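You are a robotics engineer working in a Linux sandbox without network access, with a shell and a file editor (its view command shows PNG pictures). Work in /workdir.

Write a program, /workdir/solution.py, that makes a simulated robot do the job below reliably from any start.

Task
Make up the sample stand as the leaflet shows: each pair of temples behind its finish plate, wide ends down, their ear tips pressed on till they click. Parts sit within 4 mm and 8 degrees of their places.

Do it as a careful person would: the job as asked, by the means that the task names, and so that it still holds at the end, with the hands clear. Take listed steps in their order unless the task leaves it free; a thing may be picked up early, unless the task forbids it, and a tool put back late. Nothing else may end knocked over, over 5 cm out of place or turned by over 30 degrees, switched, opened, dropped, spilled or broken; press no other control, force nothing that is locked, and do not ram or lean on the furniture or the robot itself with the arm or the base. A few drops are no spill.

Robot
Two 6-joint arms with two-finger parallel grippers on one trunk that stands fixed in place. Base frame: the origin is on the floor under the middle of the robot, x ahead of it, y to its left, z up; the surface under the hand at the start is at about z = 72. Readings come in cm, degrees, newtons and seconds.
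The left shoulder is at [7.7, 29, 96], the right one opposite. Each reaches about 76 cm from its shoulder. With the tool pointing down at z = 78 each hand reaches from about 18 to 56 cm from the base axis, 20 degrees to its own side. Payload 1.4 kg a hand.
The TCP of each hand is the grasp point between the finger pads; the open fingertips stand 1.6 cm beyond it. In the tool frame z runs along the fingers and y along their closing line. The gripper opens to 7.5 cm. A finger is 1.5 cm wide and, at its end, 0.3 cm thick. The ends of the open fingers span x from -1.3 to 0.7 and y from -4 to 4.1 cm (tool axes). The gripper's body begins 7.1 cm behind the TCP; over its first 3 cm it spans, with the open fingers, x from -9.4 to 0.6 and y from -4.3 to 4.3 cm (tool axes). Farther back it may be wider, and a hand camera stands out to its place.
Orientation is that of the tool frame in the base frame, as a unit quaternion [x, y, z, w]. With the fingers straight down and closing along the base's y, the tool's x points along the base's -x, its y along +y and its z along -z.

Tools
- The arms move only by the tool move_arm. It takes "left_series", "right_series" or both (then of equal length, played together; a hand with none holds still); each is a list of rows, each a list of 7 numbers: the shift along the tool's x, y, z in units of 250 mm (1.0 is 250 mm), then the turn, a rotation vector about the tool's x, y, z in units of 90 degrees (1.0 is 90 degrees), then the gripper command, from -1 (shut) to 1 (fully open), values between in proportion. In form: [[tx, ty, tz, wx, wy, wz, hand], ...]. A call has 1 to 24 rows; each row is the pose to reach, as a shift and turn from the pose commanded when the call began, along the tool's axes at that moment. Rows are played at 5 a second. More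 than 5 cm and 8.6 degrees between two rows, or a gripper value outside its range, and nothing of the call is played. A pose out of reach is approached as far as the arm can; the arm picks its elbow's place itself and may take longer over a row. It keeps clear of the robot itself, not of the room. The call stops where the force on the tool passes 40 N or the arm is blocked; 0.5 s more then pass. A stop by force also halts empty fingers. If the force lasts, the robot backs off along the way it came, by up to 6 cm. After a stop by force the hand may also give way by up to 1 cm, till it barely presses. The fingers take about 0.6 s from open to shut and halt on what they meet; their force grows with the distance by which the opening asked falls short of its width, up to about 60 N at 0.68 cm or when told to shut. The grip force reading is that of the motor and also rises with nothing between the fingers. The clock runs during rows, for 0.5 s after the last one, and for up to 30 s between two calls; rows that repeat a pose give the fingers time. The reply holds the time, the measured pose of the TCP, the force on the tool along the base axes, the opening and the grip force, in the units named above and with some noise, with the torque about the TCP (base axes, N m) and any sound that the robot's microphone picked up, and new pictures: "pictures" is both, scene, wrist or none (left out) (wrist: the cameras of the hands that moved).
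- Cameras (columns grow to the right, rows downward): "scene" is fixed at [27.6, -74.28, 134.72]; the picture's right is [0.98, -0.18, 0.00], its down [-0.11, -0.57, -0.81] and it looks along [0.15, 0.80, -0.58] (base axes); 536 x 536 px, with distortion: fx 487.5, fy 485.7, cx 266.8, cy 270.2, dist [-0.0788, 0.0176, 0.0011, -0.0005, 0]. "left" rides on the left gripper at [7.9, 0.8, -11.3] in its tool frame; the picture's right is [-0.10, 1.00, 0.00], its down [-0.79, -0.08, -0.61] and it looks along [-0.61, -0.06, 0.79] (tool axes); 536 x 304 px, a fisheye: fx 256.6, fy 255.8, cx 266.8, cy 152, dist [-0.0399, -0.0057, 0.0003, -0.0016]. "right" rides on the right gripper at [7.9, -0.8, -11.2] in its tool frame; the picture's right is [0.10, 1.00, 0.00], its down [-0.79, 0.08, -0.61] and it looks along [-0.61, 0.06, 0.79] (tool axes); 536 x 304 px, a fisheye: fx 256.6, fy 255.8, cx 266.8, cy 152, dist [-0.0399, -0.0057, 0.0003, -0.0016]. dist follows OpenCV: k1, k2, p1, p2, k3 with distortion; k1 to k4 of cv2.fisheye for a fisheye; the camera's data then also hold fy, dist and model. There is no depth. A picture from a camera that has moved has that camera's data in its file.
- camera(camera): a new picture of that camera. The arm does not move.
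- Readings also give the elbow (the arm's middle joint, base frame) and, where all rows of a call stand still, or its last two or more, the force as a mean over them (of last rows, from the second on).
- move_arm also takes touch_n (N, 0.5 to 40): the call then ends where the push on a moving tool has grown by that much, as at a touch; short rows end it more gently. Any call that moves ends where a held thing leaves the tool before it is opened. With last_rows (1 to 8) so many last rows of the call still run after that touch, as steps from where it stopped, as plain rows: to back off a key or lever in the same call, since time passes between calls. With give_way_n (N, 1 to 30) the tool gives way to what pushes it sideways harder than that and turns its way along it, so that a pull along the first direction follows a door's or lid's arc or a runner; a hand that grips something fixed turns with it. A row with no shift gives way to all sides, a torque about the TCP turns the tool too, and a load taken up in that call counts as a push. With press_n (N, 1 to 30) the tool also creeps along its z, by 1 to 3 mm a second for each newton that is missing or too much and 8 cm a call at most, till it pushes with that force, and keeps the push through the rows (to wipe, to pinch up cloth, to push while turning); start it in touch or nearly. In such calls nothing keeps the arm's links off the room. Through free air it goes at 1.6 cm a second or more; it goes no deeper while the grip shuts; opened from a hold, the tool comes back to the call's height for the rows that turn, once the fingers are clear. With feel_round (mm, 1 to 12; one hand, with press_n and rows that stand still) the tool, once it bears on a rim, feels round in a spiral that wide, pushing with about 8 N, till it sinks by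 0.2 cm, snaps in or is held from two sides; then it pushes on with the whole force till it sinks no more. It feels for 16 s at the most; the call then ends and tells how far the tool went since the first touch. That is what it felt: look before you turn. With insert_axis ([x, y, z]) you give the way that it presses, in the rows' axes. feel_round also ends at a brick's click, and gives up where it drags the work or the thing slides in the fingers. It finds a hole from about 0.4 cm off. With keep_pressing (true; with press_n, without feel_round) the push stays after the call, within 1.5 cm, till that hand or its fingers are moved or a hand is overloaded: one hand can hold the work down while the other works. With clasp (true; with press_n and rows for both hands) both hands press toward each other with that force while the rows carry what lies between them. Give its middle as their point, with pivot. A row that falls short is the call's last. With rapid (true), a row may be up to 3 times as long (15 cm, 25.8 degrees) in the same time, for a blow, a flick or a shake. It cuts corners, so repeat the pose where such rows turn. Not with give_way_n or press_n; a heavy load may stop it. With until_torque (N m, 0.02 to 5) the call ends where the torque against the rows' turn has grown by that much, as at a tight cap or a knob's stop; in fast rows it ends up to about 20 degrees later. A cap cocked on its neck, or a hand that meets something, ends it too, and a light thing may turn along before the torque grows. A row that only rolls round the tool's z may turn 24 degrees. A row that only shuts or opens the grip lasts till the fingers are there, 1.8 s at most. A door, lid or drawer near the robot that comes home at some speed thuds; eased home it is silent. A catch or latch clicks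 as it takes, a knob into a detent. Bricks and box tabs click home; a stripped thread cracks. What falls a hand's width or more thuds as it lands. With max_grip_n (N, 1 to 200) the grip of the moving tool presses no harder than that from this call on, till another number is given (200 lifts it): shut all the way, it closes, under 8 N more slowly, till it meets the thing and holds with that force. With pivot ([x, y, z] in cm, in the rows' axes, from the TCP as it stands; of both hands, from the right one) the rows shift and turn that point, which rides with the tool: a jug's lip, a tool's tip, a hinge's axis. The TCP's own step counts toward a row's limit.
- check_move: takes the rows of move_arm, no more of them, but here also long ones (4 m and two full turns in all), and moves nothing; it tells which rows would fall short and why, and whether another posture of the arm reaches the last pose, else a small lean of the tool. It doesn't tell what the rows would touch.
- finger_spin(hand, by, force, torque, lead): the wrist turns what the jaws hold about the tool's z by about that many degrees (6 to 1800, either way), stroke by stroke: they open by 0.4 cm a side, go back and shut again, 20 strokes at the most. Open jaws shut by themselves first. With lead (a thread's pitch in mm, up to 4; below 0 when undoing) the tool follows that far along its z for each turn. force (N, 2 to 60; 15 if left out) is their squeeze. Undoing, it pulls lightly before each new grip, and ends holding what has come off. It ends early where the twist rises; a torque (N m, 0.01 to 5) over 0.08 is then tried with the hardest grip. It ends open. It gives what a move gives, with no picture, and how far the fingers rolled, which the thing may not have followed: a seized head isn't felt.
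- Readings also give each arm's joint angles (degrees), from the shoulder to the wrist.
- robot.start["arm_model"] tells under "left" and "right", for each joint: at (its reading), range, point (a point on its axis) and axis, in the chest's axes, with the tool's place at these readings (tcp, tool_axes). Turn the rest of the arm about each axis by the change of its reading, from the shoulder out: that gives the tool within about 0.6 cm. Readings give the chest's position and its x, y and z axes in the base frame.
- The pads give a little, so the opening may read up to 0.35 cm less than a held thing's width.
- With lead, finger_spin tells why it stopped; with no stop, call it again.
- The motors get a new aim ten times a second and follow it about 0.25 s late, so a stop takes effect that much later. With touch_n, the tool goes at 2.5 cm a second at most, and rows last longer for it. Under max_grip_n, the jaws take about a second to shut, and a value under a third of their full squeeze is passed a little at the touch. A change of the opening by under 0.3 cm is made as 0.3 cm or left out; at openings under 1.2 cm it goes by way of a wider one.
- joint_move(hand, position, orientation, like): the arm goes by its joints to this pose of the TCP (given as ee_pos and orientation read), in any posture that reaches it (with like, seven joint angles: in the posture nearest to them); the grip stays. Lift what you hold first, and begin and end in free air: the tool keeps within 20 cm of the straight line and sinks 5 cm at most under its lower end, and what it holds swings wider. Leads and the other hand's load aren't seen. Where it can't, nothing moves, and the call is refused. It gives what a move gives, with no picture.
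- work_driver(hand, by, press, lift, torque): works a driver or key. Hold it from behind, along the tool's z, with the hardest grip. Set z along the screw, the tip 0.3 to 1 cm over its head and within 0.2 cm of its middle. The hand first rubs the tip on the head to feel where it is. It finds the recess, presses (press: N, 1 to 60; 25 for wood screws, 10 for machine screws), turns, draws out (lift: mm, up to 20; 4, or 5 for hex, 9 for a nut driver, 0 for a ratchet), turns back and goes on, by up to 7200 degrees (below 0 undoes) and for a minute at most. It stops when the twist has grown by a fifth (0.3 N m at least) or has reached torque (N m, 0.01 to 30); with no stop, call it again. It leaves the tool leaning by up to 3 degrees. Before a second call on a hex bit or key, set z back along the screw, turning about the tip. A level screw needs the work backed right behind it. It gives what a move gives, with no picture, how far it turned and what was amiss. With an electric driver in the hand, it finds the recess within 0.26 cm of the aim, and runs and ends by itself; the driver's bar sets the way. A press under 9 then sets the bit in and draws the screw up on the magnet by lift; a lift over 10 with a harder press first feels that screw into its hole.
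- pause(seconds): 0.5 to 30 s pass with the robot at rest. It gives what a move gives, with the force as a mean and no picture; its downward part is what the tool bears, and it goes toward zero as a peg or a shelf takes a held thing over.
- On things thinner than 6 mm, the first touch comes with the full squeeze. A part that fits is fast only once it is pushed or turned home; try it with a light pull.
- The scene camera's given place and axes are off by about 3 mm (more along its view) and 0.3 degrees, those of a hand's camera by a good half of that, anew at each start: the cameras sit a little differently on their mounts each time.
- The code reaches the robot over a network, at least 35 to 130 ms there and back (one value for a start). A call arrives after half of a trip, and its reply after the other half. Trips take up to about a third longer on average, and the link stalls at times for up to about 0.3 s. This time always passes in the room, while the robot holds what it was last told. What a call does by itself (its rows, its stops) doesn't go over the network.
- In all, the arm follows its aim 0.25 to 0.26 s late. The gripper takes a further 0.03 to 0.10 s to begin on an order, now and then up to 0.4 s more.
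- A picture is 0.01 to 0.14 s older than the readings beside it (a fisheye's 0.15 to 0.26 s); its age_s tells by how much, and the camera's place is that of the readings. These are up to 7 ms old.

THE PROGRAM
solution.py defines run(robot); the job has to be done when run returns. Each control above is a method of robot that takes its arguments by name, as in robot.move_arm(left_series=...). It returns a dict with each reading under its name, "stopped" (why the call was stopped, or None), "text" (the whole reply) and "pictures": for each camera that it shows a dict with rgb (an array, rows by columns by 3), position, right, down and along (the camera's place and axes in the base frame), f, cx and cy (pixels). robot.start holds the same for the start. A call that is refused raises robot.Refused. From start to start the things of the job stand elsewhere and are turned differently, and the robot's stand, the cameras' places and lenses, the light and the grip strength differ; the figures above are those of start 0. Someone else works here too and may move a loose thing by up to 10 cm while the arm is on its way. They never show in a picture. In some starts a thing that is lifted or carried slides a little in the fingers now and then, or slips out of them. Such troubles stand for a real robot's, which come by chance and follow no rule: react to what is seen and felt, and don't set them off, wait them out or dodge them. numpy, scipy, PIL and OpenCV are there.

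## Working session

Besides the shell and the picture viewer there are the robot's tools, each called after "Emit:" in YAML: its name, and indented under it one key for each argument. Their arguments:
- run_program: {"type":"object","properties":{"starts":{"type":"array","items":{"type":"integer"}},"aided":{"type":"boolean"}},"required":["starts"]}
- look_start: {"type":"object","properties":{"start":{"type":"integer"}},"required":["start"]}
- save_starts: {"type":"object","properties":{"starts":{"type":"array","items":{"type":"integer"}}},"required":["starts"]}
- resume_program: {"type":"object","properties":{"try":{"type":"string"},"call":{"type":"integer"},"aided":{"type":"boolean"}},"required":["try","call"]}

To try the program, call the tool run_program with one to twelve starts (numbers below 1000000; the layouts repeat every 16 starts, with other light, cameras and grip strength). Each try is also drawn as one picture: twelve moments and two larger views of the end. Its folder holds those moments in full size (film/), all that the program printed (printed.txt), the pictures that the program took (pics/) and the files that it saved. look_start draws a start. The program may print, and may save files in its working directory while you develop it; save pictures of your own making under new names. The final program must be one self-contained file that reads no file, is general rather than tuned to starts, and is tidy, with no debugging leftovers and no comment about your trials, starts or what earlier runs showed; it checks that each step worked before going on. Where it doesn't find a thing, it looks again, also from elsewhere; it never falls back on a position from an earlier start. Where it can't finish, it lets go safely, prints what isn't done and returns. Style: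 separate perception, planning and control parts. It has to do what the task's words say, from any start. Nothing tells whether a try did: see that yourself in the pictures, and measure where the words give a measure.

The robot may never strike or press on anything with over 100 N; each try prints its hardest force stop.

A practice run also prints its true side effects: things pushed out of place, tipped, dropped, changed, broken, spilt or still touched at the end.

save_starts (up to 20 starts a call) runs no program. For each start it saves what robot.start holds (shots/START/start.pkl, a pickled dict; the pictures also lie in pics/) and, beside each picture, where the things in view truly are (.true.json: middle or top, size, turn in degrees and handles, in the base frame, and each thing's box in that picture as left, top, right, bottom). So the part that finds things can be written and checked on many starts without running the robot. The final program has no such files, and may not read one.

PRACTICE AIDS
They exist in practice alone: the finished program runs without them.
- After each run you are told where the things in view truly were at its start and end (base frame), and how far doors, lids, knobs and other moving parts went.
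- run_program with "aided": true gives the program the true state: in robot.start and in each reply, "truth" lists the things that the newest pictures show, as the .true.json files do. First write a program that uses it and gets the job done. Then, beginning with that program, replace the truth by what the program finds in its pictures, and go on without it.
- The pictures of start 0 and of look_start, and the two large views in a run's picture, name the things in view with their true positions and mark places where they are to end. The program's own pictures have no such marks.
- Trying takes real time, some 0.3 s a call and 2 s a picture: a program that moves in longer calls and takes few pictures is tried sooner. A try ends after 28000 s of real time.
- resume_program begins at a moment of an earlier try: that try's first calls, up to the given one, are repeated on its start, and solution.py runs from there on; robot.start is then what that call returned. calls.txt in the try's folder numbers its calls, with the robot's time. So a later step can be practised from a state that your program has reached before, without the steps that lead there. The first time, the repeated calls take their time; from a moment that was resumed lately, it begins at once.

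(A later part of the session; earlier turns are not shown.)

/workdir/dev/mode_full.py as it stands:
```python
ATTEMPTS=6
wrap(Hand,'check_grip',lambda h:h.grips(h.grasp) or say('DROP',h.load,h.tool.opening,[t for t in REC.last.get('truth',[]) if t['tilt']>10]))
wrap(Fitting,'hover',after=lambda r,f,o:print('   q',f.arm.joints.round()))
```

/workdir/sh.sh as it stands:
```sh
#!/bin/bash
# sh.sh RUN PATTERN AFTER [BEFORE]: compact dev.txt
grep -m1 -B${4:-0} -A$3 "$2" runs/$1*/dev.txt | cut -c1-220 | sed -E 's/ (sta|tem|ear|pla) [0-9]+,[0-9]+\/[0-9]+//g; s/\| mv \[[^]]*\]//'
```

```bash
cd /workdir; for s in 64 70 73 79; do echo == $s; grep -E "PICK|PLACE|centred|LEAN|STRAI|Trying|Giving|DROP|SLIDE|NO VAN|press|heard|END" runs/028_start$s/dev.txt | cut -c1-170; done
```

```text
== 64
[18 49s] PICK nickel temple left hand, yaw 90, pitch 36, depth 4.2
[31 74s] PLACE nickel temple stand [-2.   2.6  2. ] nickel
[57 110s] PICK nickel temple left hand, yaw 90, pitch 28, depth 2.6
[69 130s] PLACE nickel temple stand [-5.2  2.6  2. ] nickel
[97 161s] PICK blue ear tip right hand, yaw 90, pitch 56, depth 2.2
[109 182s] PLACE blue ear tip stand [0.   0.   7.95] blue
[134 222s] press [ 0.  0. 14.  0.  0.  0.]
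[136 226s] press [ 0.  0. 18.  0.  0.  0.]
   heard snap call 137
[162 260s] centred [0.86 3.44] lean [-0.87 -0.06 -0.  ] temple [0.1 0.6]/2
[165 262s] LEAN nickel temple [2.76 0.2  0.04] temple [0.3 2.6]/3
[202 309s] centred [ 1.83 -4.61] lean [-3.02  0.59  0.02] temple [0.3 2.6]/4
[205 310s] LEAN nickel temple [ 0.96  0.05 -0.06] temple [ 0.  -0.4]/1
[207 313s] PICK blue ear tip right hand, yaw 90, pitch 48, depth 2.2
[220 334s] PLACE blue ear tip stand [0.   0.   7.95] blue
[246 368s] press [ 0.  0. 14.  0.  0.  0.]
[248 372s] press [ 0.  0. 18.  0.  0.  0.]
   heard snap call 249
[274 398s] centred [0.38 0.79] lean [ 0.19  0.42 -0.  ] temple [ 0.2 -0.2]/0 tip [ 0.2 -0.2]/0
[277 399s] LEAN nickel temple [1.28 0.23 0.  ] temple [ 0.1 -1.2]/1 tip [ 0.  -2.2]/1
[307 428s] centred [-0.08 -1.83] lean [ 0.38  0.2  -0.  ] temple [ 0.2 -0.2]/1 tip [ 0.1 -1.2]/1
[310 430s] LEAN nickel temple [2.34 0.23 0.02] temple [ 0.  -2.2]/3 tip [-0.2 -4.2]/3
[340 468s] centred [ 0.07 -4.46] lean [ 1.89 -0.27  0.  ] temple [ 0.1 -1.2]/2 tip [-0.1 -3.2]/3
[343 470s] LEAN nickel temple [2.37 0.04 0.09] temple [ 0.  -2.2]/3 tip [-0.2 -4.2]/3
[345 472s] PICK gold plate right hand, yaw 90, pitch 52, depth 1.15
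[360 492s] PLACE gold plate stand [-10.8  -2.6   2. ] gold
[397 539s] PICK nickel plate right hand, yaw 90, pitch 40, depth 1.15
[409 558s] PLACE nickel plate stand [-3.6 -2.6  2. ] nickel
[438 591s] PICK copper plate right hand, yaw 90, pitch 44, depth 1.15
[451 610s] PLACE copper plate stand [ 3.6 -2.6  2. ] copper
[475 636s] PICK black plate right hand, yaw 90, pitch 28, depth 1.15
[489 656s] PLACE black plate stand [10.8 -2.6  2. ] black
[518 691s] LEAN nickel temple [ 2.7 -0.2  0. ] temple [ 0.  -2.2]/3 tip [-0.3 -5.2]/3
[518 691s] STRAIGHTEN blue ear tip left hand, yaw 90, pitch 36, depth 2.2
[559 749s] centred [ 0.23 -6.07] lean [ 3.33 -0.03 -0.  ] temple [-1.  -2.1]/3 tip [-0.2 -4.2]/3
[562 750s] LEAN nickel temple [ 2.2  -0.02  0.02] temple [ 0.  -2.2]/3 tip [-0.2 -4.2]/3
[589 785s] centred [ 1.06 -5.52] lean [ 2.52  0.23 -0.01] temple [ 0.1 -1.2]/2 tip [ 0.9 -3.2]/3
[592 786s] LEAN nickel temple [ 0.56 -0.19 -0.07] temple [-1.  -2.1]/3 tip [-0.3 -5.2]/3
[599 796s] LEAN nickel temple [ 2.79 -0.47 -0.06] temple [-1.  -2.1]/3 tip [-0.3 -5.2]/3
[599 796s] STRAIGHTEN blue ear tip left hand, yaw 90, pitch 36, depth 2.2
[639 848s] centred [ 0.32 -7.17] lean [ 1.83  0.06 -0.  ] temple [-0.9 -1.1]/2 tip [-0.2 -4.2]/3
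[642 850s] LEAN nickel temple [ 3.4  -0.15 -0.1 ] temple [ 0.  -2.2]/3 tip [-0.2 -4.2]/3
[679 886s] centred [-3.15 -4.07] lean [ 1.25 -1.15  0.03] temple [-1.7  1. ]/2 tip [-3.8  0.2]/2
[682 888s] LEAN nickel temple [ 2.82 -0.82  0.13] temple [-1.9 -1. ]/3 tip [-4.1 -2.8]/3
[719 933s] centred [-1.74 -6.62] lean [ 2.35 -0.73  0.02] temple [-1.8  0. ]/2 tip [-3.  -1.9]/2
[722 935s] LEAN nickel temple [ 2.8   0.38 -0.06] temple [ 0.  -2.2]/3 tip [-0.2 -4.2]/3
[729 946s] LEAN nickel temple [ 2.67 -0.11 -0.07] temple [ 0.  -2.2]/3 tip [-0.2 -4.2]/3
[729 946s] STRAIGHTEN blue ear tip left hand, yaw 90, pitch 36, depth 2.2
[771 1006s] centred [ 0.32 -6.36] lean [ 2.76  0.03 -0.  ] temple [-0.9 -1.1]/3 tip [-0.2 -4.2]/3
[774 1007s] LEAN nickel temple [ 2.4  -0.11 -0.04] temple [ 0.  -2.2]/3 tip [-0.2 -4.2]/3
[801 1042s] centred [ 0.32 -5.62] lean [ 2.23  0.05 -0.  ] temple [ 0.1 -1.2]/2 tip [-0.1 -3.2]/3
[804 1043s] LEAN nickel temple [ 2.5  -0.28 -0.04] temple [-0.9 -1.1]/2 tip [-1.2 -4.1]/2
[835 1080s] centred [ 0.   -5.87] lean [ 2.42 -0.11  0.  ] temple [-0.9 -1.1]/2 tip [-0.1 -3.2]/2
[838 1082s] LEAN nickel temple [ 2.54 -0.14 -0.06] temple [-0.9 -1.1]/3 tip [-0.2 -4.2]/3
[845 1093s] LEAN nickel temple [ 0.62 -0.08 -0.03] temple [ 0.  -0.4]/0
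[849 1108s] END cpu 98
== 70
[20 52s] PICK nickel temple left hand, yaw 0, pitch 32, depth 5.2
[37 84s] PLACE nickel temple stand [-5.2  2.6  2. ] nickel
[62 124s] PICK nickel temple left hand, yaw 90, pitch 28, depth 2.6
[73 142s] PLACE nickel temple stand [-2.   2.6  2. ] nickel
[106 182s] PICK blue ear tip right hand, yaw 90, pitch 24, depth 2.2
[121 210s] PLACE blue ear tip stand [0.   0.   7.95] blue
[142 240s] press [ 0.  0. 14.  0.  0.  0.]
   heard snap call 143
[150 250s] centred [ 0.73 -0.64] lean [ 0.64  0.12 -0.  ] temple [-0.5 -1.3]/1 tip [-0.5 -1.3]/1
[153 252s] LEAN nickel temple [-0.56  0.17 -0.04] temple [-0.2 -2.2]/1 tip [ 0.1 -3.2]/1
[155 254s] PICK blue ear tip right hand, yaw 90, pitch 20, depth 2.2
[171 276s] PLACE blue ear tip stand [0.   0.   7.95] blue
[199 319s] press [ 0.  0. 14.  0.  0.  0.]
   heard snap call 200
[225 350s] centred [ 0.58 -2.04] lean [ 0.49 -0.1   0.  ] temple [-0.9 -2.1]/2
[228 352s] LEAN nickel temple [ 0.83 -0.04 -0.01] temple [-0.6 -3. ]/3
[230 354s] PICK black plate right hand, yaw 180, pitch 8, depth 1.15
[244 373s] PLACE black plate stand [10.8 -2.6  2. ] black
[264 410s] press [1.2  1.2  5.   0.   0.   0.15]
[274 422s] PICK copper plate right hand, yaw 180, pitch 36, depth 1.15
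[285 442s] PLACE copper plate stand [ 3.6 -2.6  2. ] copper
[306 475s] press [1.2  1.2  5.   0.   0.   0.15]
[326 499s] press [1.2  1.2  5.   0.   0.   0.15]
[336 511s] PICK nickel plate right hand, yaw 180, pitch 36, depth 1.15
[350 534s] PLACE nickel plate plate rack [-2.7 -2.   1.2] None
[370 558s] PICK nickel plate right hand, yaw 180, pitch 36, depth 1.15
[379 568s] PLACE nickel plate plate rack [-2.7 -2.   1.2] None
[393 586s] press [1.2  1.2  5.   0.   0.   0.15]
[423 617s] PICK nickel plate right hand, yaw 180, pitch 36, depth 1.15
[433 629s] PLACE nickel plate stand [-3.6 -2.6  2. ] nickel
[459 669s] PICK gold plate right hand, yaw 180, pitch 24, depth 1.15
[473 690s] PLACE gold plate plate rack [-2.7 -2.   1.2] None
[491 715s] press [1.2  1.2  5.   0.   0.   0.15]
[510 739s] press [1.2  1.2  5.   0.   0.   0.15]
[533 766s] press [1.2  1.2  5.   0.   0.   0.15]
Trying again: the gold plate did not go in
[542 781s] PLACE gold plate stand [-10.8  -2.6   2. ] gold
[567 822s] press [1.2  1.2  5.   0.   0.   0.15]
[583 848s] LEAN nickel temple [2.33 0.09 0.  ] temple [-0.2 -2.2]/3 tip [-0.3 -5.4]/3
[583 848s] STRAIGHTEN blue ear tip right hand, yaw 270, pitch 28, depth 2.2
[619 885s] centred [-0.75 -1.89] lean [ 0.78 -0.47  0.  ] temple [-1.2 -2.5]/2 tip [-1.6 -4.7]/3
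[622 886s] LEAN nickel temple [ 0.56 -0.19  0.05] temple [-0.2 -2.2]/3 tip [-0.6 -4.4]/3
[629 898s] LEAN nickel temple [ 2.09 -0.12  0.06] temple [-0.2 -2.2]/3 tip [-0.6 -4.4]/3
[629 898s] STRAIGHTEN blue ear tip right hand, yaw 270, pitch 28, depth 2.2
[648 921s] centred [-0.13 -0.46] lean [ 1.19 -0.06  0.  ] temple [-0.2 -2.2]/3 tip [-1.6 -4.7]/3
[651 923s] LEAN nickel temple [ 0.03  0.08 -0.01] temple [-0.2 -2.2]/2 tip [-0.6 -4.4]/2
[658 935s] LEAN nickel temple [1.96 0.01 0.  ] temple [-0.2 -2.2]/2 tip [-0.6 -4.4]/2
[658 935s] STRAIGHTEN blue ear tip right hand, yaw 270, pitch 28, depth 2.2
[681 962s] centred [-0.38 -0.46] lean [ 0.95 -0.18  0.  ] temple [-1.2 -2.5]/2 tip [-1.6 -4.7]/3
[684 964s] LEAN nickel temple [ 0.08  0.07 -0.  ] temple [-0.2 -2.2]/2 tip [-0.6 -4.4]/2
[691 974s] LEAN nickel temple [ 2.01 -0.34 -0.03] temple [-0.6 -3. ]/3
[691 974s] STRAIGHTEN blue ear tip right hand, yaw 270, pitch 28, depth 2.2
[730 1021s] centred [-0.26 -1.65] lean [ 0.37 -0.34  0.  ] temple [-0.9 -2.1]/3 tip [-0.  -4.9]/3
[733 1023s] LEAN nickel temple [ 0.19 -0.36 -0.04] temple [-0.9 -2.1]/3 tip [-1.  -5.2]/3
[740 1034s] LEAN nickel temple [ 2.11 -0.12 -0.  ] temple [-0.9 -2.1]/3
[740 1034s] STRAIGHTEN blue ear tip right hand, yaw 270, pitch 24, depth 2.2
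[780 1081s] centred [-0.61 -1.54] lean [ 1.09 -0.33  0.  ] temple [-0.9 -2.1]/2
[783 1082s] LEAN nickel temple [ 0.4  -0.23  0.02] temple [-0.9 -2.1]/3
[790 1096s] LEAN nickel temple [ 2.14 -0.1   0.01] temple [-0.9 -2.1]/3
[790 1096s] STRAIGHTEN blue ear tip right hand, yaw 270, pitch 24, depth 2.2
[826 1133s] centred [-0.46 -1.62] lean [ 1.06 -0.34  0.  ] temple [-0.9 -2.1]/2
[829 1135s] LEAN nickel temple [ 0.89 -0.26 -0.04] temple [-0.9 -2.1]/3
[835 1152s] END cpu 136
== 73
[18 51s] SLIDE STAND left [-0.87  2.6   4.45] 52.28236851784565 -82.71763148215436
[40 113s] PICK nickel temple left hand, yaw 90, pitch 32, depth 4.2
[50 132s] PLACE nickel temple stand [-2.   2.6  2. ] nickel
[76 170s] PICK nickel temple left hand, yaw 90, pitch 28, depth 2.6
[92 195s] PLACE nickel temple stand [-5.2  2.6  2. ] nickel
[113 220s] PICK blue ear tip left hand, yaw 90, pitch 36, depth 2.2
[134 255s] PLACE blue ear tip stand [0.   0.   7.95] blue
[155 286s] press [ 0.  0. 14.  0.  0.  0.]
   heard snap call 156
[163 296s] centred [-0.15 -0.78] lean [ 0.78  0.11 -0.  ] temple [ 0.3 -0.8]/1 tip [-0.7 -0.5]/1
[166 298s] LEAN nickel temple [ 1.01  0.26 -0.  ] temple [ 0.3 -0.8]/1 tip [-0.  -1.7]/1
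[168 300s] PICK blue ear tip left hand, yaw 90, pitch 52, depth 2.2
[185 332s] PLACE blue ear tip stand [0.   0.   7.95] blue
[214 370s] press [ 0.  0. 14.  0.  0.  0.]
   heard snap call 215
[222 380s] centred [ 0.16 -0.34] lean [ 0.79 -0.01  0.  ] temple [-0.8  0.7]/1
[225 382s] LEAN nickel temple [2.35 0.42 0.  ] temple [0.5 1.4]/1
[257 424s] centred [-0.23 -4.56] lean [-0.37  0.01 -0.  ] temple [-0.4  1.7]/2
[260 426s] LEAN nickel temple [ 2.7  -0.06 -0.03] temple [-0.8  0.7]/2
Trying again: the fingers missed the blue ear tip
[273 445s] PICK gold plate right hand, yaw 90, pitch 40, depth 1.15
[286 464s] PLACE gold plate stand [10.8 -2.6  2. ] black
[321 512s] PICK gold plate left hand, yaw 0, pitch 40, depth 1.15
[333 535s] PLACE gold plate stand [-10.8  -2.6   2. ] gold
[367 580s] PICK nickel plate right hand, yaw 90, pitch 32, depth 1.15
[380 598s] PLACE nickel plate stand [10.8 -2.6  2. ] black
[407 631s] PICK nickel plate left hand, yaw 90, pitch 44, depth 1.15
[424 659s] PLACE nickel plate stand [-3.6 -2.6  2. ] nickel
[452 701s] press [1.2  1.2  5.   0.   0.   0.15]
[469 726s] press [1.2  1.2  5.   0.   0.   0.15]
[491 754s] press [1.2  1.2  5.   0.   0.   0.15]
Trying again: the nickel plate did not go in
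[500 769s] PLACE nickel plate stand [-3.6 -2.6  2. ] nickel
[533 809s] PICK copper plate right hand, yaw 90, pitch 44, depth 1.15
[546 828s] PLACE copper plate stand [ 3.6 -2.6  2. ] copper
[572 865s] PICK black plate right hand, yaw 90, pitch 28, depth 1.15
[588 888s] PLACE black plate stand [10.8 -2.6  2. ] black
[625 937s] LEAN nickel temple [-2.65 -0.16 -0.02] temple [-0.4  1.7]/3
[625 937s] STRAIGHTEN blue ear tip left hand, yaw 90, pitch 32, depth 2.2
[649 974s] centred [0.27 0.49] lean [-0.9   0.22  0.  ] temple [0.5 1.4]/3 tip [0.2 3.6]/3
[652 976s] LEAN nickel temple [0.3  0.24 0.1 ] temple [0.5 1.4]/3 tip [0.5 4.5]/3
[661 988s] LEAN nickel temple [-2.53 -0.01 -0.07] temple [0.5 1.4]/3
[661 988s] STRAIGHTEN blue ear tip left hand, yaw 90, pitch 32, depth 2.2
[702 1035s] centred [0.4  0.68] lean [-0.77  0.16  0.  ] temple [-0.4  1.7]/3
[705 1036s] LEAN nickel temple [ 0.9  -0.04  0.01] temple [-0.4  1.7]/3
[712 1047s] LEAN nickel temple [-2.42 -0.22 -0.01] temple [-0.4  1.7]/3
[712 1047s] STRAIGHTEN blue ear tip left hand, yaw 90, pitch 32, depth 2.2
[734 1082s] centred [0.89 0.1 ] lean [-0.57  0.5   0.  ] temple [0.5 1.4]/3
[737 1084s] LEAN nickel temple [0.96 0.21 0.04] temple [0.5 1.4]/3
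[744 1096s] LEAN nickel temple [ 2.87 -0.01 -0.02] temple [-0.4 -2.7]/3 tip [-0.3 -5.8]/3
[744 1096s] STRAIGHTEN blue ear tip left hand, yaw 90, pitch 20, depth 2.2
[787 1154s] centred [-0.08 -6.01] lean [ 3.36 -0.14  0.  ] temple [-0.4 -2.7]/3 tip [-0.  -4.9]/3
[790 1156s] LEAN nickel temple [ 2.8  -0.22  0.03] temple [-0.4 -2.7]/3 tip [-0.3 -5.8]/3
[817 1192s] centred [ 1.35 -5.77] lean [ 2.92  0.55 -0.01] temple [-0.  -1.7]/3 tip [ 0.9 -5.2]/3
[820 1194s] LEAN nickel temple [ 2.73 -0.39 -0.07] temple [-0.4 -2.7]/3 tip [-0.3 -5.8]/3
[859 1242s] centred [ 0.3  -5.82] lean [ 2.48  0.04 -0.  ] temple [-0.4 -2.7]/2 tip [-0.  -4.9]/3
[862 1244s] LEAN nickel temple [ 2.4  -0.19 -0.08] temple [-0.4 -2.7]/2 tip [-0.  -4.9]/2
[869 1256s] LEAN nickel temple [ 2.14 -0.21 -0.  ] temple [-0.4 -2.7]/2 tip [-0.  -4.9]/2
[869 1256s] STRAIGHTEN blue ear tip left hand, yaw 90, pitch 24, depth 2.2
[916 1319s] centred [ 0.48 -5.01] lean [ 2.39  0.21 -0.01] temple [-0.  -1.7]/2 tip [ 0.3 -3.9]/2
[919 1320s] LEAN nickel temple [ 4.71 -0.16 -0.07] temple [-0.4 -2.7]/3 tip [-0.3 -5.8]/3
[951 1363s] centred [ 1.05 -5.67] lean [ 1.39  0.5  -0.01] temple [ 0.3 -0.8]/1 tip [ 0.9 -2. ]/2
[954 1365s] LEAN nickel temple [ 4.63 -0.27 -0.12] temple [-0.4 -2.7]/3 tip [-0.3 -5.8]/3
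[984 1404s] centred [ 1.51 -5.87] lean [ 1.23  0.6  -0.01] temple [ 0.3 -0.8]/1 tip [ 1.2 -1.1]/2
[987 1406s] LEAN nickel temple [ 2.11 -0.14 -0.05] temple [-0.4 -2.7]/3 tip [-0.  -4.9]/3
[996 1420s] LEAN nickel temple [ 2.64 -0.22 -0.05] temple [-0.4 -2.7]/3 tip [-0.  -4.9]/3
[996 1420s] STRAIGHTEN blue ear tip left hand, yaw 90, pitch 20, depth 2.2
[1033 1470s] centred [ 0.61 -4.36] lean [ 1.98  0.28 -0.01] temple [-0.  -1.7]/2 tip [ 0.3 -3.9]/3
[1036 1472s] LEAN nickel temple [ 2.   -0.2  -0.05] temple [-0.4 -2.7]/3 tip [-0.  -4.9]/3
[1066 1511s] centred [ 0.65 -5.24] lean [ 2.15  0.25 -0.01] temple [-0.  -1.7]/3 tip [-0.  -4.9]/3
[1069 1513s] LEAN nickel temple [ 2.06 -0.22 -0.02] temple [-0.4 -2.7]/3 tip [-0.  -4.9]/3
[1101 1555s] centred [ 0.89 -4.95] lean [ 2.18  0.26 -0.01] temple [-0.  -1.7]/2 tip [ 0.3 -3.9]/3
[1104 1557s] LEAN nickel temple [ 2.66 -0.18  0.02] temple [-0.4 -2.7]/3 tip [-0.  -4.9]/3
[1111 1576s] END cpu 128
== 79
[30 76s] PICK nickel temple left hand, yaw 90, pitch 56, depth 5.2
[44 103s] PLACE nickel temple stand [-2.   2.6  2. ] nickel
[67 140s] PICK nickel temple left hand, yaw 90, pitch 48, depth 2.6
[84 165s] PLACE nickel temple stand [-5.2  2.6  2. ] nickel
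[119 208s] PICK blue ear tip left hand, yaw 90, pitch 56, depth 2.2
[136 238s] PLACE blue ear tip stand [0.   0.   7.95] blue
Trying again: the blue ear tip went past its place
[176 287s] PLACE blue ear tip stand [0.   0.   7.95] blue
[203 322s] press [ 0.  0. 14.  0.  0.  0.]
   heard snap call 204
[231 353s] centred [-0.26  2.06] lean [-1.25  0.02 -0.  ] temple [0.5 1.3]/1 tip [0.4 2.3]/2
[234 354s] LEAN nickel temple [ 3.17 -0.25  0.02] temple [0.5 1.3]/2 tip [0.4 3.3]/2
[265 392s] centred [-1.21 -3.97] lean [-2.91 -0.24 -0.01] temple [-0.6  2.3]/3 tip [-0.7  5.3]/3
[268 394s] LEAN nickel temple [-2.84 -0.18 -0.01] temple [-0.6  2.3]/3 tip [-0.7  5.3]/3
[297 433s] centred [-0.73  3.49] lean [-1.58 -0.15 -0.  ] temple [-0.5  1.3]/2 tip [-0.6  3.3]/3
[300 435s] LEAN nickel temple [ 2.23 -0.09 -0.07] temple [0.4 2.3]/3 tip [0.3 5.3]/3
[302 438s] PICK blue ear tip right hand, yaw 90, pitch 64, depth 2.2
[315 460s] PLACE blue ear tip stand [0.   0.   7.95] blue
Trying again: the right hand does not reach that far
[360 524s] PLACE blue ear tip stand [0.   0.   7.95] blue
Trying again: the blue ear tip went past its place
[397 569s] PLACE blue ear tip stand [0.   0.   7.95] blue
Trying again: the right hand does not reach that far
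[407 583s] PLACE blue ear tip ear tip rack [ 4.8 -2.   1.2] None
Trying again: the blue ear tip did not go in
[461 655s] PLACE blue ear tip stand [0.   0.   7.95] blue
Trying again: the blue ear tip went past its place
[526 741s] PLACE blue ear tip stand [0.   0.   7.95] blue
Trying again: the blue ear tip missed its temple
Giving up: too many attempts failed
Trying again: the blue ear tip can't be put down as it is held
[591 823s] PLACE blue ear tip ear tip rack [ 4.8 -2.   1.2] None
Trying again: the right hand does not reach that far
[599 841s] PLACE blue ear tip ear tip rack [ 4.8 -2.   1.2] None
Trying again: the right hand does not reach that far
[607 855s] PLACE blue ear tip ear tip rack [ 4.8 -2.   1.2] None
Trying again: the right hand does not reach that far
[615 868s] PLACE blue ear tip ear tip rack [ 4.8 -2.   1.2] None
Trying again: the right hand does not reach that far
[623 881s] PLACE blue ear tip ear tip rack [ 4.8 -2.   1.2] None
Trying again: the right hand does not reach that far
[633 904s] END cpu 77
```

```bash
cd /workdir && ./sh.sh 028_start73 "^\[744 1096s\] STRAI" 24; cat t35.py; python t35.py 028_start73 752 790 left -t | cut -c1-200
```

```text
[744 1096s] STRAIGHTEN blue ear tip left hand, yaw 90, pitch 20, depth 2.2
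  747 l  75/13 75/13 34/22 T-e [-0.   2.3 -3.2] tilt 3(4) z 81.6
  752 l  74/13 74/13 38/22 T-e [-0.   2.4 -3.2] tilt 3(4) z 81.6
  754 l  74/13 74/13 38/22 T-e [ 0.   2.4 -3.2] tilt 3(4) z 81.6
  755 r  77/13 77/13 48/24 T-e [-0.2  1.3 -3.2] tilt 3(3) z 81.6
  757 l  68/13 49/23 T-e [-0.2  1.4 -3.2] tilt 3(3) z 81.6
  762 l  68/13 53/23 T-e [-0.2  1.9 -3.1] tilt 3(3) z 81.6
  768 l  69/22 69/22 51/20 T-e [-0.1  3.2 -3.1] tilt 3(3) z 81.6
  769 r  89/14 89/14 42/24 T-e [-0.4  2.4 -2.5] tilt 3(3) z 81.6
  774 l  69/22 69/22 54/20 T-e [-0.2  2.6 -2.6] tilt 3(3) z 81.6
  775 r  - - 44/23 T-e [-0.4  2.3 -2.2] tilt 3(3) z 81.6
  780 l  69/22 69/22 55/20 T-e [-0.4  2.3 -2.3] tilt 3(3) z 81.6
  781 r  88/4 88/4 41/23 T-e [-0.5  2.  -1.8] tilt 3(3) z 81.6
  786 l  69/22 69/22 53/20 T-e [ 0.4  1.9 -2. ] tilt 3(3) z 81.6
  787 r  93/4 93/4 40/23 T-e [ 0.3  1.7 -1.5] tilt 3(3) z 81.6
[787 1154s] centred [-0.08 -6.01] lean [ 3.36 -0.14  0.  ] temple [-0.4 -2.7]/3 tip [-0.  -4.9]/3
  789 l  52/13 52/13 47/23 T-e [-0.3 -5.7 -3.5] tilt 3(1) z 81.6
  790 r  - - 35/24 T-e [ 0.  -0.2 -3.4] tilt 3(3) z 81.6
[790 1156s] LEAN nickel temple [ 2.8  -0.22  0.03] temple [-0.4 -2.7]/3 tip [-0.3 -5.8]/3
  792 l  75/13 45/23 T-e [ 0.3  3.2 -3.1] tilt 3(5) z 81.6
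  798 l  68/22 68/22 51/20 T-e [-0.1  4.1 -3.2] tilt 3(5) z 81.6
  799 r  73/14 73/14 38/24 T-e [-0.5  2.5 -2.8] tilt 3(4) z 81.6
  804 l  70/22 70/22 45/20 T-e [-0.3  2.8 -2.6] tilt 3(4) z 81.6
  805 r  88/14 88/14 32/23 T-e [-0.5  1.9 -2.2] tilt 3(4) z 81.6
  810 l  69/22 69/22 45/21 T-e [ 0.4  2.  -2.3] tilt 3(4) z 81.6
from off import *
import sys
name,a,b=sys.argv[1],int(sys.argv[2]),int(sys.argv[3]);n=-1
for e in rlog(name):
    if e['call']=='event': continue
    n+=1;r=e['r']
    if a<=n<=b:
        h=sys.argv[4]
        print(n,e['call'],r.get('clock'),r.get(h+'_ee_pos'),r.get(h+'_grip_width'),r.get(h+'_grip_force'),r.get(h+'_wrist_force'),r.get('stopped'),r.get('heard'),np.array(r.get(h+'_joint angles',[])))
        if '-r' in sys.argv and h+'_series' in e['kw']: print((np.array(e['kw'][h+'_series'])*[25,25,25,90,90,90,1]).round(1))
        if '-t' in sys.argv: print([t for t in r.get('truth',[]) if 'plate' in t['name'] or 'stand' in t['name']])
    if n>b: break
752 camera None None None None None None None []
[{'name': 'sample stand', 'centre': [51.8, 13.2, 73.9], 'size': [29.2, 10.4, 3.8], 'yaw': -72.0, 'tilt': 0, 'foot_top_z': [72.0, 75.8]}, {'name': 'gold finish plate', 'centre': [45.9, 22.6, 75.6], 'si
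753 move_arm 1111.2 [51.3, 18.71, 90.03] 2.24 0.1 [-3.8, 1.2, -0.8] None None [ 14.8  36.9   0.   73.5  52.1 100.4  32.8]
[{'name': 'sample stand', 'centre': [51.8, 13.2, 73.9], 'size': [29.2, 10.4, 3.8], 'yaw': -72.0, 'tilt': 0, 'foot_top_z': [72.0, 75.8]}, {'name': 'gold finish plate', 'centre': [45.9, 22.6, 75.6], 'si
754 camera None None None None None None None []
[{'name': 'sample stand', 'centre': [51.8, 13.2, 73.9], 'size': [29.2, 10.4, 3.8], 'yaw': -72.0, 'tilt': 0, 'foot_top_z': [72.0, 75.8]}, {'name': 'gold finish plate', 'centre': [45.9, 22.6, 75.6], 'si
755 camera None None None None None None None []
[{'name': 'sample stand', 'centre': [51.8, 13.2, 73.9], 'size': [29.2, 10.4, 3.8], 'yaw': -72.0, 'tilt': 0, 'foot_top_z': [72.0, 75.8]}, {'name': 'gold finish plate', 'centre': [45.9, 22.6, 75.6], 'si
756 move_arm 1114.7 [51.43, 18.54, 86.62] 2.24 0.1 [0.9, 0.1, 0.2] None None [ 15.2  37.6   0.   80.4  43.1 101.1  32.4]
[{'name': 'sample stand', 'centre': [51.8, 13.2, 73.9], 'size': [29.2, 10.4, 3.8], 'yaw': -72.0, 'tilt': 0, 'foot_top_z': [72.0, 75.8]}, {'name': 'gold finish plate', 'centre': [45.9, 22.6, 75.6], 'si
757 camera None None None None None None None []
[{'name': 'sample stand', 'centre': [51.8, 13.2, 73.9], 'size': [29.2, 10.4, 3.8], 'yaw': -72.0, 'tilt': 0, 'foot_top_z': [72.0, 75.8]}, {'name': 'gold finish plate', 'centre': [45.9, 22.6, 75.6], 'si
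758 move_arm 1116.9 [51.43, 18.58, 86.64] 2.24 0.0 [-5.9, 2.5, -2.3] None None [ 15.3  37.6   0.   80.4  43.2 101.3  31.9]
[{'name': 'sample stand', 'centre': [51.8, 13.2, 73.9], 'size': [29.2, 10.4, 3.8], 'yaw': -72.0, 'tilt': 0, 'foot_top_z': [72.0, 75.8]}, {'name': 'gold finish plate', 'centre': [45.9, 22.6, 75.6], 'si
759 move_arm 1118.1 [51.5, 18.72, 86.9] 2.24 0.0 [-2.6, 1.1, -0.6] None None [ 15.2  37.3   0.   80.4  43.2 101.6  32.4]
[{'name': 'sample stand', 'centre': [51.8, 13.2, 73.9], 'size': [29.2, 10.4, 3.8], 'yaw': -72.0, 'tilt': 0, 'foot_top_z': [72.0, 75.8]}, {'name': 'gold finish plate', 'centre': [45.9, 22.6, 75.6], 'si
760 move_arm 1119.3 [51.28, 18.55, 86.87] 2.24 0.1 [-2.4, 1.1, -1.0] None None [ 15.3  37.3   0.   80.4  43.6 101.1  32.5]
[{'name': 'sample stand', 'centre': [51.8, 13.2, 73.9], 'size': [29.2, 10.4, 3.8], 'yaw': -72.0, 'tilt': 0, 'foot_top_z': [72.0, 75.8]}, {'name': 'gold finish plate', 'centre': [45.9, 22.6, 75.6], 'si
761 move_arm 1120.6 [51.47, 18.7, 86.89] 2.24 0.0 [-3.6, 1.7, -1.1] None None [ 15.2  37.3   0.   80.4  43.4 101.5  32.5]
[{'name': 'sample stand', 'centre': [51.8, 13.2, 73.9], 'size': [29.2, 10.4, 3.8], 'yaw': -72.0, 'tilt': 0, 'foot_top_z': [72.0, 75.8]}, {'name': 'gold finish plate', 'centre': [45.9, 22.6, 75.6], 'si
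762 camera None None None None None None None []
[{'name': 'sample stand', 'centre': [51.8, 13.2, 73.9], 'size': [29.2, 10.4, 3.8], 'yaw': -72.0, 'tilt': 0, 'foot_top_z': [72.0, 75.8]}, {'name': 'gold finish plate', 'centre': [45.9, 22.6, 75.6], 'si
763 move_arm 1122.7 [51.47, 18.67, 86.9] 0.86 55.8 [-3.0, -0.2, 0.7] None None [ 15.2  37.3   0.   80.3  43.4 101.5  32.5]
[{'name': 'sample stand', 'centre': [51.8, 13.2, 73.9], 'size': [29.2, 10.4, 3.8], 'yaw': -72.0, 'tilt': 0, 'foot_top_z': [72.0, 75.8]}, {'name': 'gold finish plate', 'centre': [45.9, 22.6, 75.6], 'si
764 move_arm 1124.5 [51.49, 18.66, 86.92] 0.86 56.3 [-3.4, 0.5, 0.1] None None [ 15.3  37.3   0.   80.3  43.3 101.7  32.1]
[{'name': 'sample stand', 'centre': [51.8, 13.2, 73.9], 'size': [29.2, 10.4, 3.8], 'yaw': -72.0, 'tilt': 0, 'foot_top_z': [72.0, 75.8]}, {'name': 'gold finish plate', 'centre': [45.9, 22.6, 75.6], 'si
765 move_arm 1126.4 [51.51, 18.73, 86.93] 0.86 55.5 [1.5, -0.5, 0.8] None None [ 15.2  37.3   0.   80.3  43.3 101.8  32.1]
[{'name': 'sample stand', 'centre': [51.8, 13.2, 73.9], 'size': [29.2, 10.4, 3.8], 'yaw': -72.0, 'tilt': 0, 'foot_top_z': [72.0, 75.8]}, {'name': 'gold finish plate', 'centre': [45.9, 22.6, 75.6], 'si
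766 move_arm 1128.2 [51.54, 18.75, 86.95] 0.86 56.2 [1.7, 0.6, -0.3] None None [ 15.2  37.3   0.   80.3  43.2 101.8  32.1]
[{'name': 'sample stand', 'centre': [51.8, 13.2, 73.9], 'size': [29.2, 10.4, 3.8], 'yaw': -72.0, 'tilt': 0, 'foot_top_z': [72.0, 75.8]}, {'name': 'gold finish plate', 'centre': [45.9, 22.6, 75.6], 'si
767 move_arm 1130.1 [51.55, 18.79, 86.95] 0.86 56.5 [1.4, -1.5, 0.9] None None [ 15.2  37.3   0.   80.3  43.2 101.8  32.1]
[{'name': 'sample stand', 'centre': [51.8, 13.2, 73.9], 'size': [29.2, 10.4, 3.8], 'yaw': -72.0, 'tilt': 0, 'foot_top_z': [72.0, 75.8]}, {'name': 'gold finish plate', 'centre': [45.9, 22.6, 75.6], 'si
768 camera None None None None None None None []
[{'name': 'sample stand', 'centre': [51.8, 13.2, 73.9], 'size': [29.2, 10.4, 3.8], 'yaw': -72.0, 'tilt': 0, 'foot_top_z': [72.0, 75.8]}, {'name': 'gold finish plate', 'centre': [45.9, 22.6, 75.6], 'si
769 camera None None None None None None None []
[{'name': 'sample stand', 'centre': [51.8, 13.2, 73.9], 'size': [29.2, 10.4, 3.8], 'yaw': -72.0, 'tilt': 0, 'foot_top_z': [72.0, 75.8]}, {'name': 'gold finish plate', 'centre': [45.9, 22.6, 75.6], 'si
770 move_arm 1132.5 [51.54, 18.76, 86.94] 0.86 56.3 [2.0, -1.6, 0.7] None None [ 15.2  37.3   0.   80.3  43.2 101.8  32.1]
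[{'name': 'sample stand', 'centre': [51.8, 13.2, 73.9], 'size': [29.2, 10.4, 3.8], 'yaw': -72.0, 'tilt': 0, 'foot_top_z': [72.0, 75.8]}, {'name': 'gold finish plate', 'centre': [45.9, 22.6, 75.6], 'si
771 move_arm 1134.3 [51.53, 18.74, 86.94] 0.86 55.9 [2.3, -1.0, 0.7] None None [ 15.3  37.3   0.   80.3  43.2 101.8  32.1]
[{'name': 'sample stand', 'centre': [51.8, 13.2, 73.9], 'size': [29.2, 10.4, 3.8], 'yaw': -72.0, 'tilt': 0, 'foot_top_z': [72.0, 75.8]}, {'name': 'gold finish plate', 'centre': [45.9, 22.6, 75.6], 'si
772 move_arm 1136.2 [51.54, 18.76, 86.94] 0.86 55.8 [4.5, -1.5, 1.5] None None [ 15.2  37.3   0.   80.4  43.2 101.9  32.1]
[{'name': 'sample stand', 'centre': [51.8, 13.2, 73.9], 'size': [29.2, 10.4, 3.8], 'yaw': -72.0, 'tilt': 0, 'foot_top_z': [72.0, 75.8]}, {'name': 'gold finish plate', 'centre': [45.9, 22.6, 75.6], 'si
773 move_arm 1138.0 [51.54, 18.75, 86.93] 0.86 55.9 [2.0, -0.7, 1.4] None None [ 15.3  37.3   0.   80.4  43.2 101.9  32.1]
[{'name': 'sample stand', 'centre': [51.8, 13.2, 73.9], 'size': [29.2, 10.4, 3.8], 'yaw': -72.0, 'tilt': 0, 'foot_top_z': [72.0, 75.8]}, {'name': 'gold finish plate', 'centre': [45.9, 22.6, 75.6], 'si
774 camera None None None None None None None []
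[{'name': 'sample stand', 'centre': [51.8, 13.2, 73.9], 'size': [29.2, 10.4, 3.8], 'yaw': -72.0, 'tilt': 0, 'foot_top_z': [72.0, 75.8]}, {'name': 'gold finish plate', 'centre': [45.9, 22.6, 75.6], 'si
775 camera None None None None None None None []
[{'name': 'sample stand', 'centre': [51.8, 13.2, 73.9], 'size': [29.2, 10.4, 3.8], 'yaw': -72.0, 'tilt': 0, 'foot_top_z': [72.0, 75.8]}, {'name': 'gold finish plate', 'centre': [45.9, 22.6, 75.6], 'si
776 move_arm 1140.4 [51.53, 18.67, 86.92] 0.86 56.1 [0.8, -0.5, 0.8] None None [ 15.4  37.3   0.   80.4  43.2 101.9  32.1]
[{'name': 'sample stand', 'centre': [51.8, 13.2, 73.9], 'size': [29.2, 10.4, 3.8], 'yaw': -72.0, 'tilt': 0, 'foot_top_z': [72.0, 75.8]}, {'name': 'gold finish plate', 'centre': [45.9, 22.6, 75.6], 'si
777 move_arm 1142.3 [51.54, 18.68, 86.92] 0.86 56.2 [0.9, -0.7, 0.1] None None [ 15.4  37.3   0.   80.4  43.2 102.   32.2]
[{'name': 'sample stand', 'centre': [51.8, 13.2, 73.9], 'size': [29.2, 10.4, 3.8], 'yaw': -72.0, 'tilt': 0, 'foot_top_z': [72.0, 75.8]}, {'name': 'gold finish plate', 'centre': [45.9, 22.6, 75.6], 'si
778 move_arm 1144.1 [51.54, 18.68, 86.92] 0.86 55.9 [-0.8, 0.6, -0.8] None None [ 15.4  37.3   0.   80.4  43.2 102.   32.2]
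[{'name': 'sample stand', 'centre': [51.8, 13.2, 73.9], 'size': [29.2, 10.4, 3.8], 'yaw': -72.0, 'tilt': 0, 'foot_top_z': [72.0, 75.8]}, {'name': 'gold finish plate', 'centre': [45.9, 22.6, 75.6], 'si
779 move_arm 1146.0 [51.55, 18.69, 86.92] 0.86 55.6 [2.6, -0.4, 1.4] None None [ 15.4  37.3   0.   80.4  43.1 102.   32.2]
[{'name': 'sample stand', 'centre': [51.8, 13.2, 73.9], 'size': [29.2, 10.4, 3.8], 'yaw': -72.0, 'tilt': 0, 'foot_top_z': [72.0, 75.8]}, {'name': 'gold finish plate', 'centre': [45.9, 22.6, 75.6], 'si
780 camera None None None None None None None []
[{'name': 'sample stand', 'centre': [51.8, 13.2, 73.9], 'size': [29.2, 10.4, 3.8], 'yaw': -72.0, 'tilt': 0, 'foot_top_z': [72.0, 75.8]}, {'name': 'gold finish plate', 'centre': [45.9, 22.6, 75.6], 'si
781 camera None None None None None None None []
[{'name': 'sample stand', 'centre': [51.8, 13.2, 73.9], 'size': [29.2, 10.4, 3.8], 'yaw': -72.0, 'tilt': 0, 'foot_top_z': [72.0, 75.8]}, {'name': 'gold finish plate', 'centre': [45.9, 22.6, 75.6], 'si
782 move_arm 1148.4 [51.53, 18.63, 86.92] 0.86 55.9 [1.7, 0.1, 0.8] None None [ 15.4  37.3   0.   80.4  43.1 102.   32.2]
[{'name': 'sample stand', 'centre': [51.8, 13.2, 73.9], 'size': [29.2, 10.4, 3.8], 'yaw': -72.0, 'tilt': 0, 'foot_top_z': [72.0, 75.8]}, {'name': 'gold finish plate', 'centre': [45.9, 22.6, 75.6], 'si
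783 move_arm 1150.2 [51.53, 18.62, 86.92] 0.86 56.0 [2.9, -0.1, 0.0] None None [ 15.5  37.3   0.   80.4  43.1 102.1  32.2]
[{'name': 'sample stand', 'centre': [51.8, 13.2, 73.9], 'size': [29.2, 10.4, 3.8], 'yaw': -72.0, 'tilt': 0, 'foot_top_z': [72.0, 75.8]}, {'name': 'gold finish plate', 'centre': [45.9, 22.6, 75.6], 'si
784 move_arm 1152.0 [51.54, 18.64, 86.92] 0.86 56.5 [2.1, -1.3, 1.2] None None [ 15.5  37.3   0.   80.4  43.1 102.2  32.2]
[{'name': 'sample stand', 'centre': [51.8, 13.2, 73.9], 'size': [29.2, 10.4, 3.8], 'yaw': -72.0, 'tilt': 0, 'foot_top_z': [72.0, 75.8]}, {'name': 'gold finish plate', 'centre': [45.9, 22.6, 75.6], 'si
785 move_arm 1153.9 [51.53, 18.64, 86.92] 0.86 55.8 [5.3, -1.3, 1.2] None None [ 15.5  37.2   0.   80.5  43.1 102.2  32.2]
[{'name': 'sample stand', 'centre': [51.8, 13.2, 73.9], 'size': [29.2, 10.4, 3.8], 'yaw': -72.0, 'tilt': 0, 'foot_top_z': [72.0, 75.8]}, {'name': 'gold finish plate', 'centre': [45.9, 22.6, 75.6], 'si
786 camera None None None None None None None []
[{'name': 'sample stand', 'centre': [51.8, 13.2, 73.9], 'size': [29.2, 10.4, 3.8], 'yaw': -72.0, 'tilt': 0, 'foot_top_z': [72.0, 75.8]}, {'name': 'gold finish plate', 'centre': [45.9, 22.6, 75.6], 'si
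787 camera None None None None None None None []
[{'name': 'sample stand', 'centre': [51.8, 13.2, 73.9], 'size': [29.2, 10.4, 3.8], 'yaw': -72.0, 'tilt': 0, 'foot_top_z': [72.0, 75.8]}, {'name': 'gold finish plate', 'centre': [45.9, 22.6, 75.6], 'si
788 move_arm 1155.7 [51.55, 18.63, 86.92] 2.26 0.0 [2.8, -0.4, 0.0] None None [ 15.5  37.2   0.   80.5  43.  102.2  32.2]
[{'name': 'sample stand', 'centre': [51.8, 13.2, 73.9], 'size': [29.2, 10.4, 3.8], 'yaw': -72.0, 'tilt': 0, 'foot_top_z': [72.0, 75.8]}, {'name': 'gold finish plate', 'centre': [45.9, 22.6, 75.6], 'si
789 camera None None None None None None None []
[{'name': 'sample stand', 'centre': [51.8, 13.2, 73.9], 'size': [29.2, 10.4, 3.8], 'yaw': -72.0, 'tilt': 0, 'foot_top_z': [72.0, 75.8]}, {'name': 'gold finish plate', 'centre': [45.9, 22.6, 75.6], 'si
790 camera None None None None None None None []
[{'name': 'sample stand', 'centre': [51.8, 13.2, 73.9], 'size': [29.2, 10.4, 3.8], 'yaw': -72.0, 'tilt': 0, 'foot_top_z': [72.0, 75.8]}, {'name': 'gold finish plate', 'centre': [45.9, 22.6, 75.6], 'si
```

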